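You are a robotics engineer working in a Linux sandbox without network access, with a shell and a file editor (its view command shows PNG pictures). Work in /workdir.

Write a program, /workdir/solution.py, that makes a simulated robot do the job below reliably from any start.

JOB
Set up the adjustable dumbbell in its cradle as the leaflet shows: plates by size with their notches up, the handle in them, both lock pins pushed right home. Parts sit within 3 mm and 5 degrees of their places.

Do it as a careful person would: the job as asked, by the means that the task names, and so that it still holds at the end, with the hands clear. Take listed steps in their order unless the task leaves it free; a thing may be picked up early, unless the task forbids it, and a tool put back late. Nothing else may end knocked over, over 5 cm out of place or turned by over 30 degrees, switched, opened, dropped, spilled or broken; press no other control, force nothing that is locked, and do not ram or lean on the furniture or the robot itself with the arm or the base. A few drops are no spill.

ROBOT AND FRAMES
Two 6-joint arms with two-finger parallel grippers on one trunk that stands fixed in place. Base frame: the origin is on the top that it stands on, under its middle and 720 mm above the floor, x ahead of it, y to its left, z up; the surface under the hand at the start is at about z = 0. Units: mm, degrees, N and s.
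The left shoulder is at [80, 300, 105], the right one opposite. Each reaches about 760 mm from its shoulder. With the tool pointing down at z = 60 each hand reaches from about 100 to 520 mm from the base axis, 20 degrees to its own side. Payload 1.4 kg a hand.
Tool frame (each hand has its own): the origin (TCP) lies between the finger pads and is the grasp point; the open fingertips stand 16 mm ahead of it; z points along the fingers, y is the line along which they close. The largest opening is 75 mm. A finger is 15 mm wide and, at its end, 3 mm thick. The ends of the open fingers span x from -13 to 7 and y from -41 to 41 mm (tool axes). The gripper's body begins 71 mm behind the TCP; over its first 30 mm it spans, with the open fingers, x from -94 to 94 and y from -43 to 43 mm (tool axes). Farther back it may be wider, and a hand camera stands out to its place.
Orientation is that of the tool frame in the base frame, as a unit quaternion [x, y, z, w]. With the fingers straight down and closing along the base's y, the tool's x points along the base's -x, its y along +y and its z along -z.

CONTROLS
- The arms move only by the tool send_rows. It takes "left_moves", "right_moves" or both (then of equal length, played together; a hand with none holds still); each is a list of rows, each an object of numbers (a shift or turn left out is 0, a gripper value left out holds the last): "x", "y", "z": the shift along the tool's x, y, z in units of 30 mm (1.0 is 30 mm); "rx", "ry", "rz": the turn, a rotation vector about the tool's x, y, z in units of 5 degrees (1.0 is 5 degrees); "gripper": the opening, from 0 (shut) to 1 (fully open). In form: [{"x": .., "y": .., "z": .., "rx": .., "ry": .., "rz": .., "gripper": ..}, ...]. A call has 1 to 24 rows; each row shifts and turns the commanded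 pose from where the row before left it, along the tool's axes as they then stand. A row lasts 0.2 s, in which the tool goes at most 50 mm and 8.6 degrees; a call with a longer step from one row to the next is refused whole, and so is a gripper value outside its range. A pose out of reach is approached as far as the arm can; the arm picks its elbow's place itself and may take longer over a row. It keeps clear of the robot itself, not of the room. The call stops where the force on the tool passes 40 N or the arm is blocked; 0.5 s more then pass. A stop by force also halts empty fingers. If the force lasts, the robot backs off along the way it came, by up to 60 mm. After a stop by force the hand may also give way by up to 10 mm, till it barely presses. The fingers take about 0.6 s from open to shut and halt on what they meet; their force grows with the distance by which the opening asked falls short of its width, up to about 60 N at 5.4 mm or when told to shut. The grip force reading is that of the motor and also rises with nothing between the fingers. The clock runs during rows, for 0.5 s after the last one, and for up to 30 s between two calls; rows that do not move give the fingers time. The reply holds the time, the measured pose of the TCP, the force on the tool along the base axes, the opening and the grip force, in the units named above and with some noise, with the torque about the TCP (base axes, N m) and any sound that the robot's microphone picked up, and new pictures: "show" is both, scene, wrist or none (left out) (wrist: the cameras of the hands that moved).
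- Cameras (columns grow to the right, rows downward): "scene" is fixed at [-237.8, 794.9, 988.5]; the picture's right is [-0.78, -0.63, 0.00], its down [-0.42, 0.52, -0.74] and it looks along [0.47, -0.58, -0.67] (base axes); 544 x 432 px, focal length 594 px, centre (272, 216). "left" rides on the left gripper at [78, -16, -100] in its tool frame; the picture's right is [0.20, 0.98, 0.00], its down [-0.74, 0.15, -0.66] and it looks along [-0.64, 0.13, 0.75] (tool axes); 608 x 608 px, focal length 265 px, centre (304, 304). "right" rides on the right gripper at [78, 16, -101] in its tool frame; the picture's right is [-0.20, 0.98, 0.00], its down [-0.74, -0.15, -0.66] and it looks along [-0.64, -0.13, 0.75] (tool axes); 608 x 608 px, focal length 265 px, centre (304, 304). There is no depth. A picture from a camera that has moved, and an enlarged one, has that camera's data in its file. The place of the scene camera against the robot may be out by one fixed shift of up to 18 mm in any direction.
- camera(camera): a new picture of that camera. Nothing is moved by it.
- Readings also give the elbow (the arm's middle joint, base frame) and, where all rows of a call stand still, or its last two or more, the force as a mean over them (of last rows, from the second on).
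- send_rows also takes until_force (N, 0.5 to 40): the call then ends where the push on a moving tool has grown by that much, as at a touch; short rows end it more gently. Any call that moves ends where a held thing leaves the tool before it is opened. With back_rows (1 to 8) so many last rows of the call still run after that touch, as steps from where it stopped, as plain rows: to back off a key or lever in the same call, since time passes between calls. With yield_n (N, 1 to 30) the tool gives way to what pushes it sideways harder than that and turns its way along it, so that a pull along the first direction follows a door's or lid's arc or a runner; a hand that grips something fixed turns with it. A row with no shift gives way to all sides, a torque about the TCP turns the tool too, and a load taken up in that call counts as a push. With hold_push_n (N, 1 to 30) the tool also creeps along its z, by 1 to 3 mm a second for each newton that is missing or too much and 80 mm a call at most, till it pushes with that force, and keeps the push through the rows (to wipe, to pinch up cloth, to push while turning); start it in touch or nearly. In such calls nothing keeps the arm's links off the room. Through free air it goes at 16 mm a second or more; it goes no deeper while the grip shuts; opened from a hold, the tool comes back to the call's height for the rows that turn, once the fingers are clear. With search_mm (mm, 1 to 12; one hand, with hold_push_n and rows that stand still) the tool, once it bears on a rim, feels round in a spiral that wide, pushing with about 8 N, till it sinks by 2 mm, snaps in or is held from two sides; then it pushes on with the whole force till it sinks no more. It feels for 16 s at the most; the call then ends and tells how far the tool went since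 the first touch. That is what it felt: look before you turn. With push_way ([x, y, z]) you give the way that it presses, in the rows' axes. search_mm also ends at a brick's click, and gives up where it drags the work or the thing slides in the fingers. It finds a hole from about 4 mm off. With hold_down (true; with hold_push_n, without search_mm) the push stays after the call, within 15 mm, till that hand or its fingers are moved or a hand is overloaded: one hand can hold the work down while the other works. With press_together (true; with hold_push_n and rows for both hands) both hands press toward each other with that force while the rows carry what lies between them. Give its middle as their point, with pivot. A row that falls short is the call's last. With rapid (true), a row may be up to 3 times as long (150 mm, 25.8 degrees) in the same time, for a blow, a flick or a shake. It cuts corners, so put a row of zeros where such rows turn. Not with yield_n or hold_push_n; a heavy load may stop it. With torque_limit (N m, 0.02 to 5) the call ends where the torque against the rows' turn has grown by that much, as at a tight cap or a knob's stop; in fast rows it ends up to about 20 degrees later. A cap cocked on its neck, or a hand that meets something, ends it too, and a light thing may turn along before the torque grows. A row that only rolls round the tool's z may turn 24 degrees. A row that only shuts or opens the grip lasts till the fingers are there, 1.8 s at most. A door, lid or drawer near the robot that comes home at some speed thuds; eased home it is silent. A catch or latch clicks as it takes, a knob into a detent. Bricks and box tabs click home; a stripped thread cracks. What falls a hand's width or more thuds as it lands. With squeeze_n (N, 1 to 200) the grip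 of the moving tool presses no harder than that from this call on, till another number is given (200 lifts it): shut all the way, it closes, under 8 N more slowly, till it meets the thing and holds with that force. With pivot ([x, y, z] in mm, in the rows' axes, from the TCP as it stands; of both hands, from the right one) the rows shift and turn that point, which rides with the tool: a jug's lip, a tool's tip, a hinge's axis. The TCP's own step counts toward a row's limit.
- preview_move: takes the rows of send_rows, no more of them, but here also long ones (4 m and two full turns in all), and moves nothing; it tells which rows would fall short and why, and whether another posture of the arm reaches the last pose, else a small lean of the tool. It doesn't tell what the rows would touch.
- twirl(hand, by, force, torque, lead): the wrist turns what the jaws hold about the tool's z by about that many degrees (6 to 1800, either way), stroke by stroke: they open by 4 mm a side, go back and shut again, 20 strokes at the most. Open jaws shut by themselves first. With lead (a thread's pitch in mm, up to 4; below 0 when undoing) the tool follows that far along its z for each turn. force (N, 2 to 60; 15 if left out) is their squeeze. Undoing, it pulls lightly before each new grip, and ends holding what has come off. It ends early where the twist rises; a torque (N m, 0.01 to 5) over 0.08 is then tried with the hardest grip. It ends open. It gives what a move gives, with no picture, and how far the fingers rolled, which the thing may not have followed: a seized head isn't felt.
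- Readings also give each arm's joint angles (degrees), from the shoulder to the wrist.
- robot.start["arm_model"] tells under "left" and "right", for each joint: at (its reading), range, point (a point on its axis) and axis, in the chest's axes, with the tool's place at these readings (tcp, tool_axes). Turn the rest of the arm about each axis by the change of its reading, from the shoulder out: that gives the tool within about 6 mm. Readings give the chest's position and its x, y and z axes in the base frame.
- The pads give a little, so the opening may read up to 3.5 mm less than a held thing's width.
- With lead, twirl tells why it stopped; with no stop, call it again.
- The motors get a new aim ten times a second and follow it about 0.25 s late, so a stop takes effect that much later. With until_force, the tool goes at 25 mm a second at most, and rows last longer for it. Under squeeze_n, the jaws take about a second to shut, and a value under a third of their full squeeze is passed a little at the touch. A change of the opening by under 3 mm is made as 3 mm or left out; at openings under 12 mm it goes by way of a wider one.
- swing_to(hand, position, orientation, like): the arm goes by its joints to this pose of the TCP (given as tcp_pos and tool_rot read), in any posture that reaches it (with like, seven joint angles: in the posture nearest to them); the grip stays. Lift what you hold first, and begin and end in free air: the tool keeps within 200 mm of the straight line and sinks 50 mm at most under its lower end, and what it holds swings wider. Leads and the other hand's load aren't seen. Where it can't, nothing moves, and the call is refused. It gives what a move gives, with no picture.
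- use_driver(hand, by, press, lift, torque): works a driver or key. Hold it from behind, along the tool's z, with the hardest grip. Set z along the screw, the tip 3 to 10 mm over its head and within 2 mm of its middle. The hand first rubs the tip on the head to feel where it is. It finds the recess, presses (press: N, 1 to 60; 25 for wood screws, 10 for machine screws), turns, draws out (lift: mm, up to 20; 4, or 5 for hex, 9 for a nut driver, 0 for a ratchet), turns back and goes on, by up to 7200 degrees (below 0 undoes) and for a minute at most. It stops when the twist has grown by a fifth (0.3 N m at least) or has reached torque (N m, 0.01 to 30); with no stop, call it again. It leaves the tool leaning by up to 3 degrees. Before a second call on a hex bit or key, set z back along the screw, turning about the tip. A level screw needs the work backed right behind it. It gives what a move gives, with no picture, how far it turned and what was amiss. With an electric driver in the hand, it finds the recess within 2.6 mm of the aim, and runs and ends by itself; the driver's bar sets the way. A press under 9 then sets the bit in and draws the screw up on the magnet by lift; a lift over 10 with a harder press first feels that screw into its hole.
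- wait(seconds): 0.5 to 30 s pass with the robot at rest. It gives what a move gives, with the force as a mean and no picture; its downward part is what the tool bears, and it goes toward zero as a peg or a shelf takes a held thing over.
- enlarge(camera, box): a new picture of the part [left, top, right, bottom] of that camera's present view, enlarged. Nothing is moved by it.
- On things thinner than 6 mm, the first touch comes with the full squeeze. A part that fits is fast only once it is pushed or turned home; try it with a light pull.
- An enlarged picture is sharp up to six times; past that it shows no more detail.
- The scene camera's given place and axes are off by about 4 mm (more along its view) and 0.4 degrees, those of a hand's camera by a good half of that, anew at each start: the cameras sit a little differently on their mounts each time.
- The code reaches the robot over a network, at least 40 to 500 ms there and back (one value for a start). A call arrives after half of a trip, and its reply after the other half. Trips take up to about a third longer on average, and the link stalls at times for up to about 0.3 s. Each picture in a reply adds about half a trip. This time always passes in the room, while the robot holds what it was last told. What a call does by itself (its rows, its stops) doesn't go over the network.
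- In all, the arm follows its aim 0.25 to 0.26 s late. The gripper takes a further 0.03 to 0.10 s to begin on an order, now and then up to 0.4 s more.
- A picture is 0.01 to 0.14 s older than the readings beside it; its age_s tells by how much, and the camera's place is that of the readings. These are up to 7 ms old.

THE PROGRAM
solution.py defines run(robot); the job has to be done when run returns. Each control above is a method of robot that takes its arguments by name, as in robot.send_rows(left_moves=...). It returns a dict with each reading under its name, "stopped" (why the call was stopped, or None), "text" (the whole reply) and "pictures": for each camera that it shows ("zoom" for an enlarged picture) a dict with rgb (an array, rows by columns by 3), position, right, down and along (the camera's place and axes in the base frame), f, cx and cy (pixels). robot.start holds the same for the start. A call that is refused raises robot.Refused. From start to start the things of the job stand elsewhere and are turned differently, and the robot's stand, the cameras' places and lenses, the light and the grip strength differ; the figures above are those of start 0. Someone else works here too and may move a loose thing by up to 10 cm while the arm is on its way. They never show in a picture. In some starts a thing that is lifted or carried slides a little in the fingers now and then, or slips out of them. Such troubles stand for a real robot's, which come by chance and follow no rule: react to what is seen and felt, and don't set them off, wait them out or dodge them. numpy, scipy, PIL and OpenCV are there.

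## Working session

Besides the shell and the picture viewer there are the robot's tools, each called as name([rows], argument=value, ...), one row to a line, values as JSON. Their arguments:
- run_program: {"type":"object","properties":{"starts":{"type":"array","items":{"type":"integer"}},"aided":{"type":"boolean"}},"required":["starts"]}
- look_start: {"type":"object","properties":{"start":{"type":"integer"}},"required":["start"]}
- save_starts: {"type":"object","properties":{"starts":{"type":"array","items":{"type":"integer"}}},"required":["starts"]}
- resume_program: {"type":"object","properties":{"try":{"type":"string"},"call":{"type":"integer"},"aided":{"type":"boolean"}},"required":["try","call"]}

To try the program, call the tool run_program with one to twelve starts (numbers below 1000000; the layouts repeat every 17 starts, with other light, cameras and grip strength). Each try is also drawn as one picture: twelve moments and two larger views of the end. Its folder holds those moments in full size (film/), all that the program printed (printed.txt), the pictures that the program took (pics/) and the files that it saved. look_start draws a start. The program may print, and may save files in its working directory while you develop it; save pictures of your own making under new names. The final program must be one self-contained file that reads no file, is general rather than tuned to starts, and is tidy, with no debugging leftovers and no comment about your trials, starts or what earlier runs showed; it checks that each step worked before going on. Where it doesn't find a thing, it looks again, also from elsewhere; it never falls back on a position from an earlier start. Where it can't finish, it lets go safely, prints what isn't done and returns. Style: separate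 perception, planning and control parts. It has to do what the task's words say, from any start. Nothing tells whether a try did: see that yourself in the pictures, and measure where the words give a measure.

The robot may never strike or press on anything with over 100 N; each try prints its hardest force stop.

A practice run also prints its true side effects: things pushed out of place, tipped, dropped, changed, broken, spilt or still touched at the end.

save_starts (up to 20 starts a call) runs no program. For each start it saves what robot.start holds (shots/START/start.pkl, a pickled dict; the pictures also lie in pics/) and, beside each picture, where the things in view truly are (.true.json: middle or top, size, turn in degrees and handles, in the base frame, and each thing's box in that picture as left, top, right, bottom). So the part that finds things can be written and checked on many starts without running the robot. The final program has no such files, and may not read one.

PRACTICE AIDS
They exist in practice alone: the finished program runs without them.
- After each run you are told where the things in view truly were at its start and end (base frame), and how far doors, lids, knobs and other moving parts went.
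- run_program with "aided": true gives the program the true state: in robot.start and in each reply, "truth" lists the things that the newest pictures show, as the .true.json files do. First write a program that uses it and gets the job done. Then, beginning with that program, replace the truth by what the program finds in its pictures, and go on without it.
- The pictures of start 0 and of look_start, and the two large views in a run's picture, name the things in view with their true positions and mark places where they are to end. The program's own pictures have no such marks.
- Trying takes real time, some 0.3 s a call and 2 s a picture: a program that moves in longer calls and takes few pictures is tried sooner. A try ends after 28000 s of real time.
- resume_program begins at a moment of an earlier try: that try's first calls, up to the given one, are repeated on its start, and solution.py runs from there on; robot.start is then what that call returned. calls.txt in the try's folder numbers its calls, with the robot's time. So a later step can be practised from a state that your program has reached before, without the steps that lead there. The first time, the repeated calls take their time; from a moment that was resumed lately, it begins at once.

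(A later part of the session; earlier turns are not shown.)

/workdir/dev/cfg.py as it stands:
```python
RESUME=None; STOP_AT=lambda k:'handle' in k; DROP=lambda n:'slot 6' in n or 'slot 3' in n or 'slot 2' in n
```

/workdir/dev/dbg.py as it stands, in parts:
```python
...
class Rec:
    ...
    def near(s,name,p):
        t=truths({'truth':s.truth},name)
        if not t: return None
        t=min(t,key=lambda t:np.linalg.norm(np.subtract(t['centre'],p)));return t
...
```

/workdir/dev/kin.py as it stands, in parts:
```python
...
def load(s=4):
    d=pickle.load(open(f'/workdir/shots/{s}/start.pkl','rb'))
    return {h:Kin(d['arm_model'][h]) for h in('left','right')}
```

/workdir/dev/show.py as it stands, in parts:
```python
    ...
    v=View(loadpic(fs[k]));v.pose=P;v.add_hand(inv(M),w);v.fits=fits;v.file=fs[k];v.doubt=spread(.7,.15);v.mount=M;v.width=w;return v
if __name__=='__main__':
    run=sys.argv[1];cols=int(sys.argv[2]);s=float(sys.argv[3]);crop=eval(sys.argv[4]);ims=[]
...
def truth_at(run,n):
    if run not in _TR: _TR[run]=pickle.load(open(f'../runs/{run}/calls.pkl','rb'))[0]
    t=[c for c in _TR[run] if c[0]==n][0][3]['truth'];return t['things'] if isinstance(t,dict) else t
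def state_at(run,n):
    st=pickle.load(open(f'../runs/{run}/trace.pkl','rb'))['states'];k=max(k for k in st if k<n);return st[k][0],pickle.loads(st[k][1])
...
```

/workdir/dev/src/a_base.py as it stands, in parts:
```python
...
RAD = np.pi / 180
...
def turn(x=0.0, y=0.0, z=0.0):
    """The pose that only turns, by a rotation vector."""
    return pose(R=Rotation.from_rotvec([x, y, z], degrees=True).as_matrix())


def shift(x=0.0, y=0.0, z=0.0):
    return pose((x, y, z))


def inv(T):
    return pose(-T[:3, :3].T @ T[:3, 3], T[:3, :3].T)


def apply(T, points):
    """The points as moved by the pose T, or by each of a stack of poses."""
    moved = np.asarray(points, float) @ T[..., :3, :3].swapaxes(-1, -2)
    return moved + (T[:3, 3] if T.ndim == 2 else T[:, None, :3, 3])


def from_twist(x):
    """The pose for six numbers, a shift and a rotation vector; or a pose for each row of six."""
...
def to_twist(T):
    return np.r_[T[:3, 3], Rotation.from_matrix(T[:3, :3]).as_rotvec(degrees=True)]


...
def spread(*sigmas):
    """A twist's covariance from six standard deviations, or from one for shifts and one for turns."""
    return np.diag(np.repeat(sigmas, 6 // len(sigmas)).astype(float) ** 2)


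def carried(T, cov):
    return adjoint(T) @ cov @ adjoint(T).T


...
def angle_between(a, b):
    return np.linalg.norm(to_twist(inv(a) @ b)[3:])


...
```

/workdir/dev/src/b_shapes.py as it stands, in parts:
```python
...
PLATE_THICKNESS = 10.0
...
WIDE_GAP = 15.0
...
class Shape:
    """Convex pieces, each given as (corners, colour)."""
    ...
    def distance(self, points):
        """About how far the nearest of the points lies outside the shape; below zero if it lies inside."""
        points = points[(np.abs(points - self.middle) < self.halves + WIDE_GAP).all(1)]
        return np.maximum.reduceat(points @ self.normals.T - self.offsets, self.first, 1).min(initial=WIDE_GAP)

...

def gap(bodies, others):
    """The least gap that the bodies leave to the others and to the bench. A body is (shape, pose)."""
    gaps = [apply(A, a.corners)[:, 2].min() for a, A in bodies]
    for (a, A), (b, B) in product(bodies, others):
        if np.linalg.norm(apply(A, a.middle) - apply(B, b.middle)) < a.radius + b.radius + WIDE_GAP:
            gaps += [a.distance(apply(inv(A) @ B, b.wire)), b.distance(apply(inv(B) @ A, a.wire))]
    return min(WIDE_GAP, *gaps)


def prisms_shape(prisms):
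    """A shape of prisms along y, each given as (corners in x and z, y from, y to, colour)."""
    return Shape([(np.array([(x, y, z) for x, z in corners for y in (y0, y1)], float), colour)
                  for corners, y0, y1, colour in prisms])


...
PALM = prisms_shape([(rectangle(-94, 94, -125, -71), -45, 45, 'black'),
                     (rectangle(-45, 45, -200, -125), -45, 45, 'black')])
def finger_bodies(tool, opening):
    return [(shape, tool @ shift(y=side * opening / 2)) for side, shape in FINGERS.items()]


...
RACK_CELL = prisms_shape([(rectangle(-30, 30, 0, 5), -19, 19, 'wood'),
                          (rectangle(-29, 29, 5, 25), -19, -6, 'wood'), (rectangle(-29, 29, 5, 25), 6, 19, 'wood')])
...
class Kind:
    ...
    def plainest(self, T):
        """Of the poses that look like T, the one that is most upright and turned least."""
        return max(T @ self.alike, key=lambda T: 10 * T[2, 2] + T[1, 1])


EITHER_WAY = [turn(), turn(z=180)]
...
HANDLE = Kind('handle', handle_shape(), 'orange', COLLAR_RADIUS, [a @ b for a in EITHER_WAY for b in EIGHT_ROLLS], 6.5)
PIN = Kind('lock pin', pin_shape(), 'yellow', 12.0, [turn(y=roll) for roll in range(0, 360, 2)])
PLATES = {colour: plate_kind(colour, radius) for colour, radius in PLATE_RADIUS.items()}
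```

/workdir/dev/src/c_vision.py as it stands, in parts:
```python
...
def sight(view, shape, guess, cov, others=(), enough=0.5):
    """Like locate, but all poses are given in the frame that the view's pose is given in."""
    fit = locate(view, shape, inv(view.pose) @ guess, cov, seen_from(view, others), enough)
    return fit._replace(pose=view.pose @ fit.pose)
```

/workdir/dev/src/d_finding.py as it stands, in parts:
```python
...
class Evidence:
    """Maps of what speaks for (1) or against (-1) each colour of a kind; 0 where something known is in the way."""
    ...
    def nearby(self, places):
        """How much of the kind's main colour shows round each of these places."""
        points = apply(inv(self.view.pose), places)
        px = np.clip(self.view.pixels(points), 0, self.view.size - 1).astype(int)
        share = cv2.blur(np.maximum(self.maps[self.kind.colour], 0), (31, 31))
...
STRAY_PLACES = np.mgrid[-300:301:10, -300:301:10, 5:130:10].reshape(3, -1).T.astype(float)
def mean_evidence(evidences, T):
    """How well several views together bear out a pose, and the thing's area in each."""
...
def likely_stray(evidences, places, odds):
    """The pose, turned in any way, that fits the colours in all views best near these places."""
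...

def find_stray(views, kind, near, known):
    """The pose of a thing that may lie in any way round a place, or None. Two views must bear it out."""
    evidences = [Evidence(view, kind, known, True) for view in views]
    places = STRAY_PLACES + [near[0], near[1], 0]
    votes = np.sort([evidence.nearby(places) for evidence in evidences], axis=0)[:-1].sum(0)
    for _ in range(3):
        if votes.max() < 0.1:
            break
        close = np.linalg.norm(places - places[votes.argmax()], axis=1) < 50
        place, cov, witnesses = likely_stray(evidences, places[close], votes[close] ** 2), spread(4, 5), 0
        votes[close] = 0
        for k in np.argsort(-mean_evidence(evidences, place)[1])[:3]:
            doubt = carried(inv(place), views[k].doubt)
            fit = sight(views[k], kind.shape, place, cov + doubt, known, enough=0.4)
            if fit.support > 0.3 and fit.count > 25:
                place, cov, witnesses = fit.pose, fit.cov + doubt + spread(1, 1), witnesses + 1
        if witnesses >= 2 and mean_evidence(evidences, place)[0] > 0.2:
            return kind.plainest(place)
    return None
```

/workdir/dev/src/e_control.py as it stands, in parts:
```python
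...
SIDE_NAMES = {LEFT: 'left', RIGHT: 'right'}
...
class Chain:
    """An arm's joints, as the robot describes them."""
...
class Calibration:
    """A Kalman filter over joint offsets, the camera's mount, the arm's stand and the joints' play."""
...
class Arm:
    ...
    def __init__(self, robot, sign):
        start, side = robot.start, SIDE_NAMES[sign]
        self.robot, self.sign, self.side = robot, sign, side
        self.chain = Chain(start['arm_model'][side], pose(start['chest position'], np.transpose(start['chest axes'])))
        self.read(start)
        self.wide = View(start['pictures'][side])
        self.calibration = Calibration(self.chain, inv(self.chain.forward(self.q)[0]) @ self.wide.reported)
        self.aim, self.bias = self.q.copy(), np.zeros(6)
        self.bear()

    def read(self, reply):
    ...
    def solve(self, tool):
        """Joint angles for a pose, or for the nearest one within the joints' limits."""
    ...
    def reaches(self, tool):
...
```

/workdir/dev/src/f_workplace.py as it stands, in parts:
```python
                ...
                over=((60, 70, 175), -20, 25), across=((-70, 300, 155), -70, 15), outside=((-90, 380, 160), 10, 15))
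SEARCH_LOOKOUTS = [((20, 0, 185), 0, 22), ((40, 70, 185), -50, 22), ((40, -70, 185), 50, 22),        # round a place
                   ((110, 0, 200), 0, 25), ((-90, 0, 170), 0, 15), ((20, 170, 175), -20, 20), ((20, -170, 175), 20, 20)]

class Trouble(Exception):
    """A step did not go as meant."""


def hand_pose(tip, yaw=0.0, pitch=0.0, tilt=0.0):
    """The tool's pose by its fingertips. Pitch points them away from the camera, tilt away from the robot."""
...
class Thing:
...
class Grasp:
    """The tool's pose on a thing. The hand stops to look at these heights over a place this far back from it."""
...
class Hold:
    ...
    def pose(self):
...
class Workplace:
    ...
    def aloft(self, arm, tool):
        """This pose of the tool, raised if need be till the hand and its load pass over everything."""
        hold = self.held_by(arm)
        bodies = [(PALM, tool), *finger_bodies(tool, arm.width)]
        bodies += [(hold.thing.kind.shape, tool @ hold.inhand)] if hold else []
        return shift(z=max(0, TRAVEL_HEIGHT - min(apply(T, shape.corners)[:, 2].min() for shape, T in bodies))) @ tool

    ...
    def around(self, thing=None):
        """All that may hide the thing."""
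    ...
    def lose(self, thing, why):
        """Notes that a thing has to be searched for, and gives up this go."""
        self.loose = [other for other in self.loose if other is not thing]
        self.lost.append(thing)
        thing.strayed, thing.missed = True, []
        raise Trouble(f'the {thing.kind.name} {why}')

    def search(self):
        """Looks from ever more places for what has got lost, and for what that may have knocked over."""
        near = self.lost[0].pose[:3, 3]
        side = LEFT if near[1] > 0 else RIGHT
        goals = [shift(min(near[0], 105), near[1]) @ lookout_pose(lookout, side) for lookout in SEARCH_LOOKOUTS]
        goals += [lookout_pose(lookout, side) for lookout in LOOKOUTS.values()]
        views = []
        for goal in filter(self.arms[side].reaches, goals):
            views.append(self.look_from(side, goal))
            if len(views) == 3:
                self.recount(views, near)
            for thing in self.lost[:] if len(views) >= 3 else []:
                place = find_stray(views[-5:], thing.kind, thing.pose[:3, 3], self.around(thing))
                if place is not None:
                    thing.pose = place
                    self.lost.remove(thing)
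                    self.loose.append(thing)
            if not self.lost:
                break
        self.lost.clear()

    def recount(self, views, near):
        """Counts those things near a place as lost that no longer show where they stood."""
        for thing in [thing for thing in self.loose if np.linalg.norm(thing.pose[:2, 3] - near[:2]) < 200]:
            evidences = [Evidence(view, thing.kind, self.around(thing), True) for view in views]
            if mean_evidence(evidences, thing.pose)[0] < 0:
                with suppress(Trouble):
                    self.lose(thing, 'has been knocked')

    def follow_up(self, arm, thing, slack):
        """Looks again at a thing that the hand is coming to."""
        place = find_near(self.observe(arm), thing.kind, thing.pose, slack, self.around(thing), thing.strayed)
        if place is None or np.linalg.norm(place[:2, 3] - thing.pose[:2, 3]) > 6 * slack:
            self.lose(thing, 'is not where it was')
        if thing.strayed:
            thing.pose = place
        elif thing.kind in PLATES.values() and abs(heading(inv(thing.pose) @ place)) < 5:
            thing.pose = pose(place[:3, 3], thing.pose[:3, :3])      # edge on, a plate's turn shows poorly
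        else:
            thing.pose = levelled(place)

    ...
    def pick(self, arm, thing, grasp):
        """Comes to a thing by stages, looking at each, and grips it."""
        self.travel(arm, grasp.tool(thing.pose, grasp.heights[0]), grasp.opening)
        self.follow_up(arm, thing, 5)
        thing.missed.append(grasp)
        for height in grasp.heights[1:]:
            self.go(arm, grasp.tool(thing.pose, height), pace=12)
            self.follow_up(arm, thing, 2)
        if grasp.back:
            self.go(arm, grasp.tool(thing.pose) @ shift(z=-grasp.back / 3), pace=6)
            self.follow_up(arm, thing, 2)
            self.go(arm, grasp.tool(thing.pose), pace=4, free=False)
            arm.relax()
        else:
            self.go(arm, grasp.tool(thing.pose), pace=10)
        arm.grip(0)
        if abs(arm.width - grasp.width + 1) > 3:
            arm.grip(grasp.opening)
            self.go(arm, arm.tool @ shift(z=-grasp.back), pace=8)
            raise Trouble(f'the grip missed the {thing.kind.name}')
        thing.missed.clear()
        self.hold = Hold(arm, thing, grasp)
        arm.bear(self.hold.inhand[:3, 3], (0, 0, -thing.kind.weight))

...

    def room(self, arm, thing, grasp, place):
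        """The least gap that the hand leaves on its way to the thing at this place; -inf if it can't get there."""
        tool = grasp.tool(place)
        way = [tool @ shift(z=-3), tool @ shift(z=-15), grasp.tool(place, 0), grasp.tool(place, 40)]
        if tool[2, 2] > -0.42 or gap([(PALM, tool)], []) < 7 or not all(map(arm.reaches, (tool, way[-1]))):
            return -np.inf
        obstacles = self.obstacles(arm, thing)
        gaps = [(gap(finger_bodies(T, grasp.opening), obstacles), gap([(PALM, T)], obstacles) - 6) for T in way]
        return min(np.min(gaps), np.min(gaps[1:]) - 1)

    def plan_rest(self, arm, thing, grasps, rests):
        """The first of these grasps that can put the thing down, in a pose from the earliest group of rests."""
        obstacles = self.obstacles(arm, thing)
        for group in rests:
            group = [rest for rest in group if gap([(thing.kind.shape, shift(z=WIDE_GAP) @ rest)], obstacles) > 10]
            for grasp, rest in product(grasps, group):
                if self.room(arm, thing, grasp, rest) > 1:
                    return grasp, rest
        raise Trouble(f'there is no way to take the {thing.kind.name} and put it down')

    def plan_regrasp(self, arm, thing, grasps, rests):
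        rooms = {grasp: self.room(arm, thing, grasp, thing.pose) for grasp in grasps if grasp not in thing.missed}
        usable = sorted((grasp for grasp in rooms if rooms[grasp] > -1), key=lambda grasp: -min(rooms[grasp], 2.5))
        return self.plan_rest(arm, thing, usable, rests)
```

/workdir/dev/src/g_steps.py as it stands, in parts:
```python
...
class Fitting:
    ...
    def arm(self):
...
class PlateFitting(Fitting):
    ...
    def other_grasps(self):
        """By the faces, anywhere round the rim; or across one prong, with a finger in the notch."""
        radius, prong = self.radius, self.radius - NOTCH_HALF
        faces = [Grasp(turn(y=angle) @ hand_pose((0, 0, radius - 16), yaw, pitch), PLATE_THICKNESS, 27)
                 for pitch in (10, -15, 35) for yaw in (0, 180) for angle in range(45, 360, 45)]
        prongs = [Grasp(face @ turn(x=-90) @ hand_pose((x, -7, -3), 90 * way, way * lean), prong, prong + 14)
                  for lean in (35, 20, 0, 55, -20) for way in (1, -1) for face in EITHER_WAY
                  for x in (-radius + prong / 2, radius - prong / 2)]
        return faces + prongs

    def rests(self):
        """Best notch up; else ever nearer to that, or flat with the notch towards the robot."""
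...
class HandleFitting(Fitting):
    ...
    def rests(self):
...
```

View /tmp/a.png

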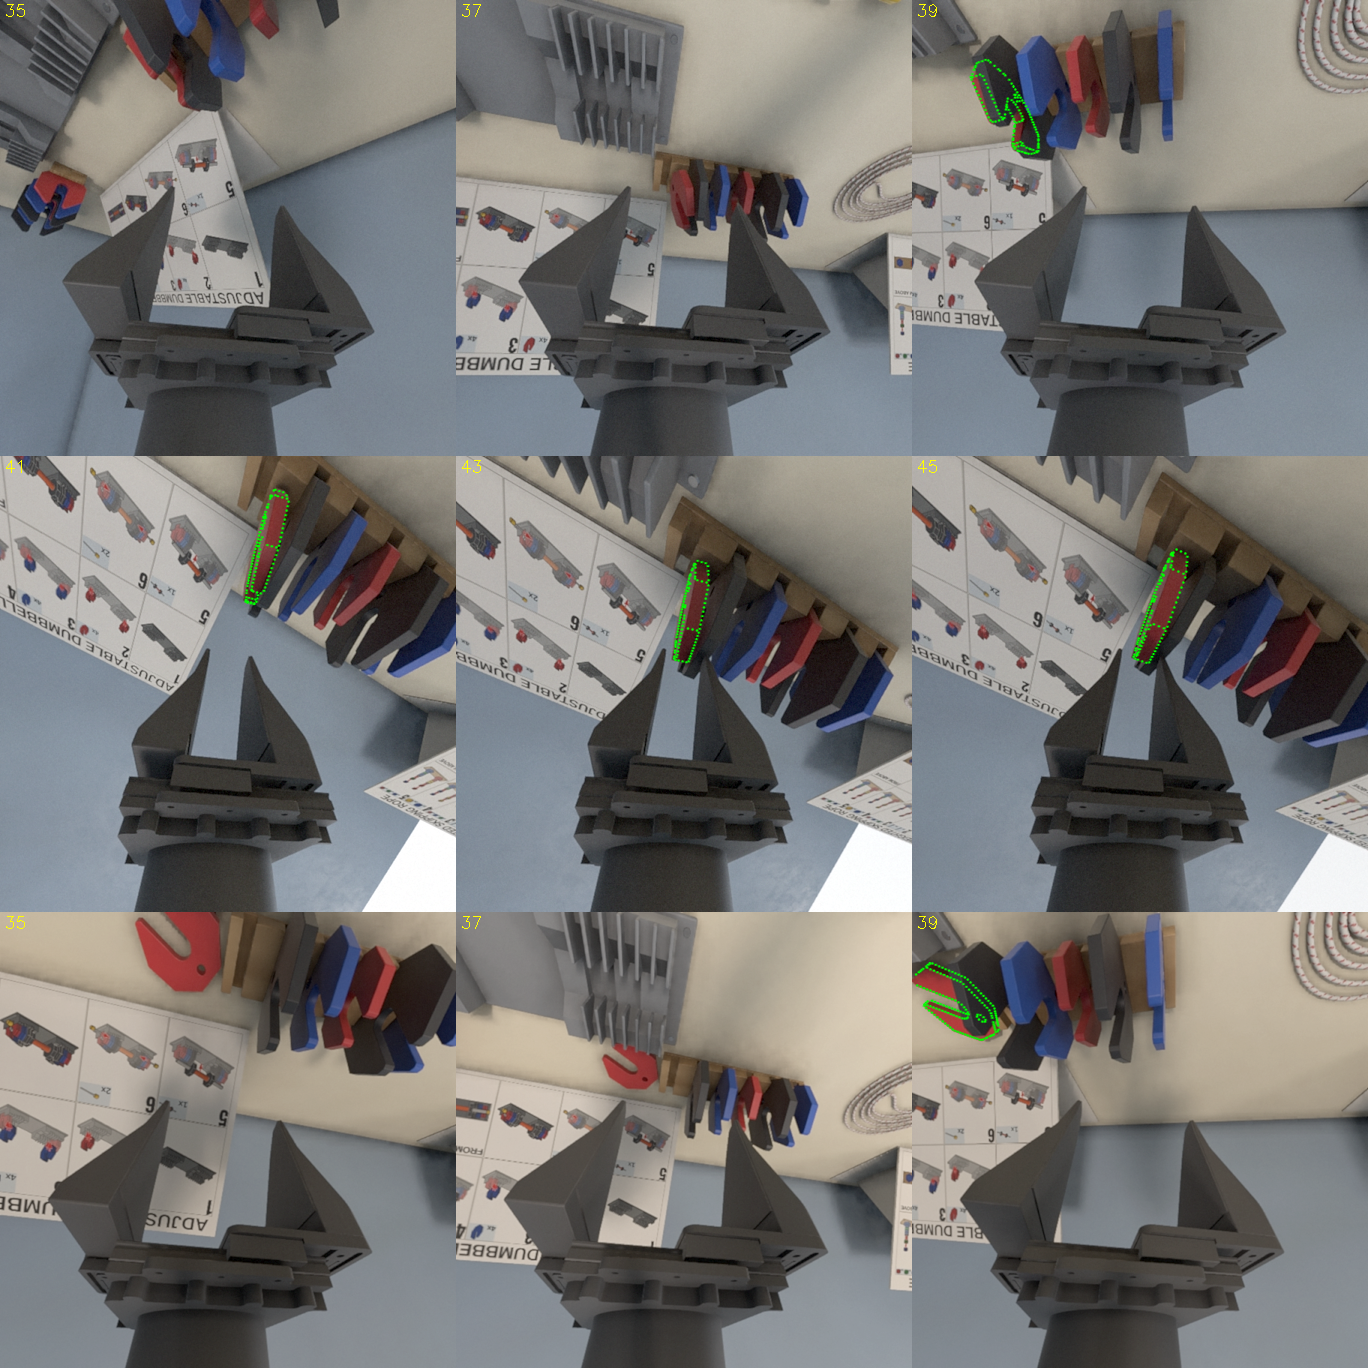

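```bash
cd /workdir/dev
python3 - <<'P'
def sub(f,a,b,n=1):
    s=open(f).read();assert s.count(a)>=1,(f,a);open(f,'w').write(s.replace(a,b,n))
def cut(f,a,b,new):
    s=open(f).read();i=s.index(a);j=s.index(b,i) if b else len(s);open(f,'w').write(s[:i]+new+s[j:])
cut('src/b_shapes.py','def gap(','def prisms_shape','''def gap(bodies, others):
    """The least gap that the bodies leave to the others. A body is (shape, pose)."""
    gaps = [WIDE_GAP]
    for (a, A), (b, B) in product(bodies, others):
        if np.linalg.norm(apply(A, a.middle) - apply(B, b.middle)) < a.radius + b.radius + WIDE_GAP:
            gaps += [a.distance(apply(inv(A) @ B, b.wire)), b.distance(apply(inv(B) @ A, a.wire))]
    return min(gaps)


def lowest(bodies):
    return min(apply(T, shape.corners)[:, 2].min() for shape, T in bodies)


''')
cut('src/d_finding.py','def find_stray(',None,'''def confirm_stray(evidences, place, known):
    """The pose as the edges in the best views give it, if two of them and the colours bear it out; else None."""
    kind, cov, witnesses = evidences[0].kind, spread(4, 5), 0
    for k in np.argsort(mean_evidence(evidences, place)[1])[-3:]:
        doubt = carried(inv(place), evidences[k].view.doubt)
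        fit = sight(evidences[k].view, kind.shape, place, cov + doubt, known, enough=0.4)
        if fit.support > 0.3 and fit.count > 25:
            place, cov, witnesses = fit.pose, fit.cov + doubt + spread(1, 1), witnesses + 1
    if witnesses < 2 or mean_evidence(evidences, place)[0] < 0.2:
        return None
    return shift(z=max(0, -lowest([(kind.shape, place)]))) @ kind.plainest(place)


def find_stray(views, kind, near, known):
    """The pose of a thing that may lie in any way round a place, or None."""
    evidences = [Evidence(view, kind, known, True) for view in views]
    places = STRAY_PLACES + [near[0], near[1], 0]
    votes = np.sort([evidence.nearby(places) for evidence in evidences], axis=0)[:-1].sum(0)
    for _ in range(3):
        if votes.max() > 0.1:
            close = np.linalg.norm(places - places[votes.argmax()], axis=1) < 50
            place = confirm_stray(evidences, likely_stray(evidences, places[close], votes[close] ** 2), known)
            if place is not None:
                return place
            votes[close] = 0
    return None
''')
f='src/f_workplace.py'
cut(f,'SEARCH_LOOKOUTS =','\n\nclass Trouble','''SEARCH_LOOKOUTS = [((-20, 0, 165), 0, 22), ((0, 50, 165), -45, 24), ((0, -50, 165), 45, 24),       # round a place
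                   ((55, 0, 175), 0, 22), ((-110, 0, 160), 0, 18), ((0, 150, 165), -20, 22), ((0, -150, 165), 20, 22)]
''')
sub(f,"TRAVEL_HEIGHT - min(apply(T, shape.corners)[:, 2].min() for shape, T in bodies)))","TRAVEL_HEIGHT - lowest(bodies)))")
sub(f,"thing.strayed, thing.missed = True, []","thing.strayed = True")
sub(f,"for goal in filter(self.arms[side].reaches, goals):","for goal in goals:")
cut(f,'    def recount(','    def follow_up','''    def recount(self, views, near):
        """Measures the things near a place anew; those that no longer show where they stood count as lost."""
        for thing in [thing for thing in self.loose if np.linalg.norm(thing.pose[:2, 3] - near[:2]) < 200]:
            evidences = [Evidence(view, thing.kind, self.around(thing), True) for view in views]
            place = confirm_stray(evidences, thing.pose, self.around(thing))
            if place is not None and angle_between(place, thing.pose) < 10:
                thing.pose = pose(place[:3, 3], thing.pose[:3, :3])
            elif place is not None or mean_evidence(evidences, thing.pose)[0] < 0:
                with suppress(Trouble):
                    self.lose(thing, 'has been knocked')

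''')
sub(f,"            raise Trouble(f'the grip missed the {thing.kind.name}')","            self.lose(thing, 'was missed by the grip')")
cut(f,'    def room(','    def plan_rest','''    def room(self, arm, thing, grasp, place):
        """The least gap that the hand leaves on its way to the thing at this place; -inf if it can't get there."""
        tool = grasp.tool(place)
        way = [tool @ shift(z=-4), tool @ shift(z=-15), grasp.tool(place, 0), grasp.tool(place, 40)]
        too_low = lowest([(PALM, tool)]) < 7 or lowest(finger_bodies(way[0], grasp.opening)) < 0
        if tool[2, 2] > -0.42 or too_low or not (arm.reaches(tool) and arm.reaches(way[-1])):
            return -np.inf
        obstacles = self.obstacles(arm, thing)
        return min(min(gap(finger_bodies(T, grasp.opening), obstacles), gap([(PALM, T)], obstacles) - 5) for T in way)

''')
cut(f,'    def plan_regrasp(',None,'''    def plan_regrasp(self, arm, thing, grasps, rests):
        """Plans with the grasps that leave ample room, and with tighter ones only where there are none."""
        rooms = {grasp: self.room(arm, thing, grasp, thing.pose) for grasp in grasps if grasp not in thing.missed}
        for least in (6, 3, 1):
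            with suppress(Trouble):
                return self.plan_rest(arm, thing, [grasp for grasp in rooms if rooms[grasp] > least], rests)
        usable = sorted((grasp for grasp in rooms if rooms[grasp] > -4), key=rooms.get, reverse=True)
        return self.plan_rest(arm, thing, usable, rests)
''')
cut('src/g_steps.py',"        faces = [Grasp(","        return faces + prongs",'''        faces = [Grasp(turn(y=angle) @ hand_pose((0, 0, radius - 16), yaw, pitch), PLATE_THICKNESS, opening)
                 for opening, pitch, yaw, angle in product((27, 19), (10, -15, 35), (0, 180), range(45, 360, 45))]
        prongs = []
        for lean, way, face, side in product((35, 20, 0, 55, 72, 88, -20), (1, -1), EITHER_WAY, (1, -1)):
            tip = side * (radius - prong / 2), -0.2 * radius, 7 * abs(np.sin(lean * RAD)) - 4.5
            place = face @ turn(x=-90) @ hand_pose(tip, 90 * way, -way * lean)
            prongs.append(Grasp(place, prong, prong + (14 if lean < 60 else 9)))
''')
P
cat > t_plan.py <<'P'
from show import *
import time
def mkwork(run,n):
    calls,st=pickle.load(open(f'../runs/{run}/calls.pkl','rb'));key,d=state_at(run,n+1)
    w=object.__new__(Workplace);w.arms={};w.hold=None;w.lost=[];w.busy=set()
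    for e,x in d['arms'].items():
        a=object.__new__(Arm);a.sign=e;a.side=SIDE_NAMES[e];a.chain=Chain(st['arm_model'][a.side],pose(st['chest position'],np.transpose(st['chest axes'])))
        a.calibration=c=Calibration(a.chain,x[2]);c.state,c.cov,c.nominal_mount,c.cradle=x[:4];w.arms[e]=a;a.width=75
        a.q=a.solve(hand_pose((-20,e*170,230),-60*e,55,20))
    K={k.name:k for k in [HANDLE,PIN,*PLATES.values()]}
    w.cradle=Shape(d['pieces']);w.holders=[(RACK_CELL,T) for T in d['holders']];w.loose=[]
    for nm,T,s,l in d['loose']:
        t=Thing(K[nm],T);t.strayed=s;(w.lost if l else w.loose).append(t)
    return w
def desc(f,g):
    k=f.other_grasps.index(g)
    return ('face',list(product((27, 19), (10, -15, 35), (0, 180), range(45, 360, 45)))[k]) if k<84 else ('prong',list(product((35, 20, 0, 55, 72, 88, -20), (1, -1), (0,1), (1, -1)))[k-84])
if __name__=='__main__':
    for run,n,T in(('022_start114',39,from_twist([112.1,116.2,5,-29.6,-109.9,107.1])),('022_start113',50,from_twist([106.4,207.3,62,-17,0,0]))):
        w=mkwork(run,n);t=[t for t in w.loose if t.strayed][0];t.pose=T;f=PlateFitting(w,'red',1,5);a=w.arms[1];t0=time.time()
        print([(x.kind.colour,x.pose[:3,3].round()) for x in w.loose])
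        R=[(w.room(a,t,g,t.pose),desc(f,g)) for g in f.other_grasps];print(time.time()-t0)
        for r in sorted(R,reverse=True)[:8]: print('  ',round(r[0],1),r[1])
        t0=time.time()
        try: g,rest=w.plan_regrasp(a,t,f.other_grasps,f.rests());print(desc(f,g),to_twist(rest).round(),time.time()-t0)
        except Trouble as e: print(e,time.time()-t0)
    g=f.other_grasps[84];print('tool z in plate',g.pose[:3,2],'tool x',g.pose[:3,0],'tip',apply(g.pose,[0,0,16]))
P
export OMP_NUM_THREADS=1 OPENBLAS_NUM_THREADS=1; python3 -W ignore t_plan.py
```

```text
[('red', array([107., 294.,  45.])), ('blue', array([107., 256.,  50.])), ('blue', array([107., 370.,  49.])), ('black', array([107., 217.,  55.])), ('black', array([107., 333.,  55.])), ('red', array([112., 116.,   5.]))]
0.1145322322845459
   -4.0 ('prong', (-20, 1, 1, -1))
   -7.7 ('prong', (0, 1, 1, -1))
   -7.7 ('prong', (0, -1, 1, -1))
   -8.4 ('prong', (-20, -1, 1, -1))
   -31.7 ('prong', (20, -1, 1, -1))
   -inf ('prong', (88, 1, 1, 1))
   -inf ('prong', (88, 1, 1, -1))
   -inf ('prong', (88, 1, 0, 1))
there is no way to take the red plate and put it down 0.21500587463378906
[('red', array([104., 294.,  44.])), ('blue', array([107., 370.,  49.])), ('blue', array([106., 255.,  51.])), ('black', array([107., 218.,  56.])), ('black', array([107., 333.,  55.])), ('red', array([106., 207.,  62.]))]
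0.35782456398010254
   2.5 ('face', (27, -15, 0, 315))
   1.5 ('face', (27, 10, 0, 315))
   -1.3 ('face', (19, -15, 0, 315))
   -2.3 ('face', (19, 10, 0, 315))
   -inf ('prong', (88, 1, 1, 1))
   -inf ('prong', (88, 1, 1, -1))
   -inf ('prong', (88, 1, 0, 1))
   -inf ('prong', (88, 1, 0, -1))
('face', (27, 10, 0, 315)) [-10. 265.  40.   0.   0.   0.] 0.43529748916625977
tool z in plate [-0.   -0.82  0.57] tool x [-0.    0.57  0.82] tip [26.   -0.48  8.  ]
```

```bash
cd /workdir/dev; ls; wc -l src/*.py; cat build.sh mk.sh
```

```text
an3.py
an3_006_start13.pkl
an3_006_start7.pkl
an3_006_start9.pkl
an3b.py
an3c.py
an3d.py
an4.py
build.sh
cfg.py
cls.py
colours.pkl
common.py
core.py
cr0.pkl
cr1.pkl
cr1.py
cradle_cal.py
dbg.py
e1.py
e10.py
e2.py
e3.py
e4.py
e5.py
e6.py
e7.py
e8.py
e9.py
fing.py
kin.py
mk.sh
pinfit.py
pinfit2.py
raw.py
reach.py
rect.py
show.py
src
src_018
src_019
sv.py
t1.py
t_col.py
t_cr.py
t_find.py
t_own.py
t_own2.py
t_own3.py
t_own4.py
t_pin.py
t_pin2.py
t_plan.py
t_rack.py
trace.py
util.py
vis0.py
x_drop.py
x_order.py
x_stats.py
xlib.py
   93 src/a_base.py
  224 src/b_shapes.py
  216 src/c_vision.py
  208 src/d_finding.py
  280 src/e_control.py
  318 src/f_workplace.py
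  444 src/g_steps.py
 1783 total
#!/bin/bash
cd /workdir/dev
python3 - "$@" <<'P'
import sys,glob
fs=sorted(glob.glob('src/*.py'))
skip=[a[1:] for a in sys.argv[1:] if a.startswith('-')]
fs=[f for f in fs if not any(s in f for s in skip)]+[a for a in sys.argv[1:] if not a.startswith('-')]
s='\n\n\n'.join(open(f).read().strip('\n') for f in fs)+'\n'
compile(s,'solution.py','exec');open('../solution.py','w').write(s)
P
#!/bin/bash
# mk.sh [resume tuple] [stop lambda] [drop lambda] [extra files]
cd /workdir/dev; echo "RESUME=${1:-None}; STOP_AT=${2:-None}; DROP=${3:-lambda n:False}" > cfg.py; ./build.sh dbg.py cfg.py x_drop.py $4 trace.py
```

```bash
cd /workdir/dev; cat src/a_base.py src/b_shapes.py
```

```text
"""Sets up the adjustable dumbbell in its cradle: plates by size, the handle, both lock pins.

The file has four parts: the shapes of the things, perception (fitting those shapes to the
hand cameras' pictures), control (arms with soft, rubbing joints) and planning (the job's steps).
Lengths are in mm, angles in degrees, and a pose is a 4x4 matrix.
"""
from collections import namedtuple
from contextlib import suppress
from functools import cached_property
from itertools import product

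import cv2
import numpy as np
from scipy.spatial import ConvexHull
from scipy.spatial.transform import Rotation

RAD = np.pi / 180


def pose(p=(0, 0, 0), R=None):
    T = np.eye(4)
    T[:3, 3] = p
    if R is not None:
        T[:3, :3] = R
    return T


def turn(x=0.0, y=0.0, z=0.0):
    """The pose that only turns, by a rotation vector."""
    return pose(R=Rotation.from_rotvec([x, y, z], degrees=True).as_matrix())


def shift(x=0.0, y=0.0, z=0.0):
    return pose((x, y, z))


def inv(T):
    return pose(-T[:3, :3].T @ T[:3, 3], T[:3, :3].T)


def apply(T, points):
    """The points as moved by the pose T, or by each of a stack of poses."""
    moved = np.asarray(points, float) @ T[..., :3, :3].swapaxes(-1, -2)
    return moved + (T[:3, 3] if T.ndim == 2 else T[:, None, :3, 3])


def from_twist(x):
    """The pose for six numbers, a shift and a rotation vector; or a pose for each row of six."""
    x = np.asarray(x, float)
    T = np.zeros(x.shape[:-1] + (4, 4))
    T[..., :3, :3] = Rotation.from_rotvec(x[..., 3:] * RAD).as_matrix()
    T[..., :3, 3], T[..., 3, 3] = x[..., :3], 1
    return T


def to_twist(T):
    return np.r_[T[:3, 3], Rotation.from_matrix(T[:3, :3]).as_rotvec(degrees=True)]


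def adjoint(T):
    """Carries a small twist from the frame T to the frame that T is given in."""
    R = T[:3, :3]
    return np.block([[R, np.cross(T[:3, 3], R.T).T * RAD], [np.zeros((3, 3)), R]])


def spread(*sigmas):
    """A twist's covariance from six standard deviations, or from one for shifts and one for turns."""
    return np.diag(np.repeat(sigmas, 6 // len(sigmas)).astype(float) ** 2)


def carried(T, cov):
    return adjoint(T) @ cov @ adjoint(T).T


def heading(T):
    """The turn about the vertical that brings the base's y axis to the y axis of T."""
    return np.degrees(np.arctan2(-T[0, 1], T[1, 1]))


def levelled(T):
    return shift(*T[:3, 3]) @ turn(z=heading(T))


def at_height(T, z):
    return shift(z=z - T[2, 3]) @ T


def angle_between(a, b):
    return np.linalg.norm(to_twist(inv(a) @ b)[3:])


def box_corners(middle, halves):
    return middle + (np.indices((2, 2, 2)).reshape(3, -1).T * 2 - 1) * halves
# ---------------------------------------------------------------------------------------------
# Shapes. Each thing is a set of prisms along its own y axis, with z up.
# ---------------------------------------------------------------------------------------------

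COLOURS = dict(table=(165, 165, 150), grey=(90, 95, 105), red=(140, 35, 40), blue=(30, 50, 125),
               black=(42, 42, 42), steel=(105, 115, 120), orange=(170, 65, 20),
               yellow=(170, 145, 15), wood=(105, 75, 45))
PLATE_RADIUS = dict(red=40.0, blue=46.0, black=52.0)      # in the leaflet's order
PLATE_THICKNESS = 10.0
NOTCH_HALF = 12.0
AXIS_HEIGHT = 62.0
DIVIDER_TOP = 45.4
FIRST_DIVIDER, SLOT_PITCH = 76.9, 13.8
SLOTS = dict(red=(5, 4), blue=(3, 2), black=(1, 0))       # counted from the middle outward
COLLAR_RADIUS = 40.0
HOLE_DROP, HOLE_RADIUS = 26.0, 4.8
PIN_LENGTH, KNOB_LENGTH, KNOB_RADIUS = 96.0, 22.0, 11.9
FINGERTIP = 16.0
WIDE_GAP = 15.0
FINGER_SECTIONS = [(16, -7, 3), (0, -16, 7), (-20, -30, 16), (-40, -55, 24), (-58, -85, 28)]   # z, far x, thickness


class Shape:
    """Convex pieces, each given as (corners, colour)."""

    def __init__(self, pieces):
        self.pieces = pieces
        planes, starts, ends = [], [], []
        for corners, _ in pieces:
            faces = ConvexHull(corners).equations
            faces = faces[[k for k, face in enumerate(faces) if not np.isclose(faces[:k], face).all(1).any()]]
            lies_on = (np.abs(corners @ faces[:, :3].T + faces[:, 3]) < 1e-4).astype(int)
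            a, b = np.nonzero(np.triu(lies_on @ lies_on.T >= 2, 1))
            planes.append(faces)
            starts.append(corners[a])
            ends.append(corners[b])
        counts = [len(faces) for faces in planes]
        self.normals, self.offsets = np.vstack(planes)[:, :3], -np.vstack(planes)[:, 3]
        self.first, self.piece_of = np.cumsum(counts) - counts, np.repeat(np.arange(len(counts)), counts)
        self.starts, self.ends = np.vstack(starts), np.vstack(ends)
        self.tones = np.log([COLOURS[colour] for _, colour in pieces])
        self.corners = np.vstack([corners for corners, _ in pieces])
        self.halves = np.ptp(self.corners, axis=0) / 2
        self.middle = self.corners.min(0) + self.halves
        self.radius = np.linalg.norm(self.corners - self.middle, axis=1).max()

    def joined(self, other, T):
        """This shape with another one fixed to it at pose T."""
        return Shape(self.pieces + [(apply(T, corners), colour) for corners, colour in other.pieces])

    def edge_points(self, spacing):
        """Points along all edges, and the edges' directions there."""
        span = self.ends - self.starts
        length = np.linalg.norm(span, axis=1)
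        count = np.maximum(1, (length / spacing).astype(int))
        edge = np.repeat(np.arange(len(count)), count)
        part = (np.arange(len(edge)) - np.repeat(np.cumsum(count) - count, count) + 0.5) / count[edge]
        return self.starts[edge] + span[edge] * part[:, None], (span / length[:, None])[edge]

    @cached_property
    def wire(self):
        return np.vstack([self.corners, self.edge_points(7)[0]])

    def distance(self, points):
        """About how far the nearest of the points lies outside the shape; below zero if it lies inside."""
        points = points[(np.abs(points - self.middle) < self.halves + WIDE_GAP).all(1)]
        return np.maximum.reduceat(points @ self.normals.T - self.offsets, self.first, 1).min(initial=WIDE_GAP)

    @cached_property
    def inner_points(self):
        """Points spread through the pieces, and their colours."""
        rng = np.random.default_rng(0)
        areas = np.cumsum([ConvexHull(corners).area for corners, _ in self.pieces])
        chosen = [self.pieces[k] for k in np.searchsorted(areas, np.linspace(0.01, 0.99, 60) * areas[-1])]
        points = [rng.dirichlet(np.full(len(corners), 1.5 / len(corners))) @ corners for corners, _ in chosen]
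        return np.array(points), np.array([colour for _, colour in chosen])

    def trace(self, T, rays):
        """Depth, normal and tone where rays from the origin first meet the shape at pose T."""
        normals = self.normals @ T[:3, :3].T
        slope = (rays @ normals.T).astype(np.float32)
        slope[np.abs(slope) < 1e-9] = 1e-9
        t = (self.offsets + normals @ T[:3, 3]).astype(np.float32) / slope
        entering = np.where(slope < 0, t, -np.inf)
        near = np.maximum.reduceat(entering, self.first, 1)
        far = np.minimum.reduceat(np.where(slope > 0, t, np.inf), self.first, 1)
        near = np.where((near < far) & (near > 0), near, np.inf)
        piece = near.argmin(1)
        face = np.where(self.piece_of == piece[:, None], entering, -np.inf).argmax(1)
        return near.min(1), normals[face], self.tones[piece]


def gap(bodies, others):
    """The least gap that the bodies leave to the others. A body is (shape, pose)."""
    gaps = [WIDE_GAP]
    for (a, A), (b, B) in product(bodies, others):
        if np.linalg.norm(apply(A, a.middle) - apply(B, b.middle)) < a.radius + b.radius + WIDE_GAP:
            gaps += [a.distance(apply(inv(A) @ B, b.wire)), b.distance(apply(inv(B) @ A, a.wire))]
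    return min(gaps)


def lowest(bodies):
    return min(apply(T, shape.corners)[:, 2].min() for shape, T in bodies)


def prisms_shape(prisms):
    """A shape of prisms along y, each given as (corners in x and z, y from, y to, colour)."""
    return Shape([(np.array([(x, y, z) for x, z in corners for y in (y0, y1)], float), colour)
                  for corners, y0, y1, colour in prisms])


def rectangle(x0, x1, z0, z1):
    return [(x0, z0), (x1, z0), (x1, z1), (x0, z1)]


def polygon(radius, sides):
    """A regular polygon that stands on a flat; the radius is that of its flats."""
    a = (np.arange(sides) + 0.5) * 2 * np.pi / sides
    return np.c_[np.sin(a), np.cos(a)] * radius / np.cos(np.pi / sides)


def cradle_shape():
    """The origin is on the bench, under the cradle's middle."""
    half, base = 55.5, 7.2
    prisms = [(rectangle(-59.1, 59.1, 0, base), -177.4, 177.4, 'grey')]
    seats = [(COLLAR_RADIUS, 52, 76.9), (52, 76.9, 104.5), (46, 104.5, 132.1), (40, 132.1, 161.1)]
    for end in (-1, 1):
        for radius, y0, y1 in seats:
            floor, flat = AXIS_HEIGHT - radius, 0.425 * radius
            prisms.append((rectangle(-half, half, base, floor), end * y0, end * y1, 'grey'))
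            for side in (-1, 1):
                cheek = [(flat, floor), (half, floor), (half, floor + 18), (flat + 18, floor + 18)]
                prisms.append((np.array(cheek) * [side, 1], end * y0, end * y1, 'grey'))
        for k in range(7):
            y = end * (FIRST_DIVIDER + k * SLOT_PITCH)
            for side in (-1, 1):
                wall = rectangle(side * 17.15, side * half, base, DIVIDER_TOP)
                prisms.append((wall, y - 1.4, y + 1.4, 'grey'))
    return prisms_shape(prisms)


def plate_shape(colour):
    """An octagon with its notch up; the origin is its middle."""
    r, n, h = PLATE_RADIUS[colour], NOTCH_HALF, PLATE_THICKNESS / 2
    a = r * np.tan(np.pi / 8)
    prong = np.array([(n, -r), (a, -r), (r, -a), (r, a), (a, r), (n + 2, r), (n, r - 3)])
    throat = np.array([(0, -r), (n, -r), (n, -3), (8.5, -8.5), (0, -n)])
    parts = [(part * [side, 1], -h, h, colour) for side in (-1, 1)
             for part in (prong, throat[[0, 1, 3, 4]], throat[[1, 2, 3]])]
    return prisms_shape(parts + [(polygon(HOLE_RADIUS, 8) - [0, HOLE_DROP], -h - 0.05, h + 0.05, 'black')])


def handle_shape():
    """The origin is the middle of the grip."""
    prisms = [(polygon(14, 20), -55, 55, 'orange')]
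    for end in (-1, 1):
        prisms += [(polygon(COLLAR_RADIUS, 8), end * 55, end * 75, 'black'),
                   (polygon(10, 20), end * 75, end * 162, 'steel')]
    return prisms_shape(prisms)


def lathed(rings, sides):
    """The corners of a round piece along y, from rings given as (y, radius)."""
    return np.array([(x, y, z) for y, radius in rings for x, z in polygon(radius, sides)])


def pin_shape():
    """The origin is where the shaft leaves the knob; the shaft points along -y."""
    knob = [(0, KNOB_RADIUS - 1), (1, KNOB_RADIUS), (KNOB_LENGTH - 1, KNOB_RADIUS), (KNOB_LENGTH, KNOB_RADIUS - 1)]
    shaft = [(-PIN_LENGTH, 1.6), (5 - PIN_LENGTH, 4), (0, 4)]
    return Shape([(lathed(knob, 20), 'yellow'), (lathed(shaft, 12), 'steel')])


def finger_shape(side):
    """In the tool's frame, with the jaws shut."""
    sections = [[(x, side * y, z) for x in (far, 7) for y in (0, thick)] for z, far, thick in FINGER_SECTIONS]
    return Shape([(np.array(a + b, float), 'black') for a, b in zip(sections, sections[1:])])


FINGERS = {side: finger_shape(side) for side in (-1, 1)}
PALM = prisms_shape([(rectangle(-94, 94, -125, -71), -45, 45, 'black'),
                     (rectangle(-45, 45, -200, -125), -45, 45, 'black')])


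def finger_bodies(tool, opening):
    return [(shape, tool @ shift(y=side * opening / 2)) for side, shape in FINGERS.items()]


CRADLE_BLOCKS = prisms_shape([(rectangle(-59.1, 59.1, 0, 7.2), -177.4, 177.4, 'grey'),
                              (rectangle(-55.5, 55.5, 0, 44), -161, -52, 'grey'),
                              (rectangle(-55.5, 55.5, 0, 44), 52, 161, 'grey')])
RACK_CELL = prisms_shape([(rectangle(-30, 30, 0, 5), -19, 19, 'wood'),
                          (rectangle(-29, 29, 5, 25), -19, -6, 'wood'), (rectangle(-29, 29, 5, 25), 6, 19, 'wood')])
HOLE = prisms_shape([(polygon(HOLE_RADIUS, 32), -0.1, 0.1, 'black')])
LEAFLET_ROOM = prisms_shape([([(172, 0), (370, 0), (370, 272)], -290, 290, 'table')])    # it leans behind the cradle


class Kind:
    """A kind of thing. Height is that of its origin as it is laid out; alike lists turns that don't show."""

    def __init__(self, name, shape, colour, height, alike, weight=0.0, blocks=None, holder=None):
        self.name, self.shape, self.colour, self.height = name, shape, colour, height
        self.alike, self.weight, self.holder = np.array(alike), weight, holder
        self.blocks = blocks or shape       # a plainer shape with the same outline

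    def plainest(self, T):
        """Of the poses that look like T, the one that is most upright and turned least."""
        return max(T @ self.alike, key=lambda T: 10 * T[2, 2] + T[1, 1])


EITHER_WAY = [turn(), turn(z=180)]
EIGHT_ROLLS = [turn(y=roll) for roll in range(0, 360, 45)]


def plate_kind(colour, radius):
    shape = plate_shape(colour)
    return Kind(f'{colour} plate', shape, colour, radius + 5, EITHER_WAY, 2.6 * (radius / 40) ** 2,
                Shape(shape.pieces[:-1]), RACK_CELL)


CRADLE = Kind('cradle', cradle_shape(), 'grey', 0.0, EITHER_WAY, blocks=CRADLE_BLOCKS)
HANDLE = Kind('handle', handle_shape(), 'orange', COLLAR_RADIUS, [a @ b for a in EITHER_WAY for b in EIGHT_ROLLS], 6.5)
PIN = Kind('lock pin', pin_shape(), 'yellow', 12.0, [turn(y=roll) for roll in range(0, 360, 2)])
PLATES = {colour: plate_kind(colour, radius) for colour, radius in PLATE_RADIUS.items()}
```

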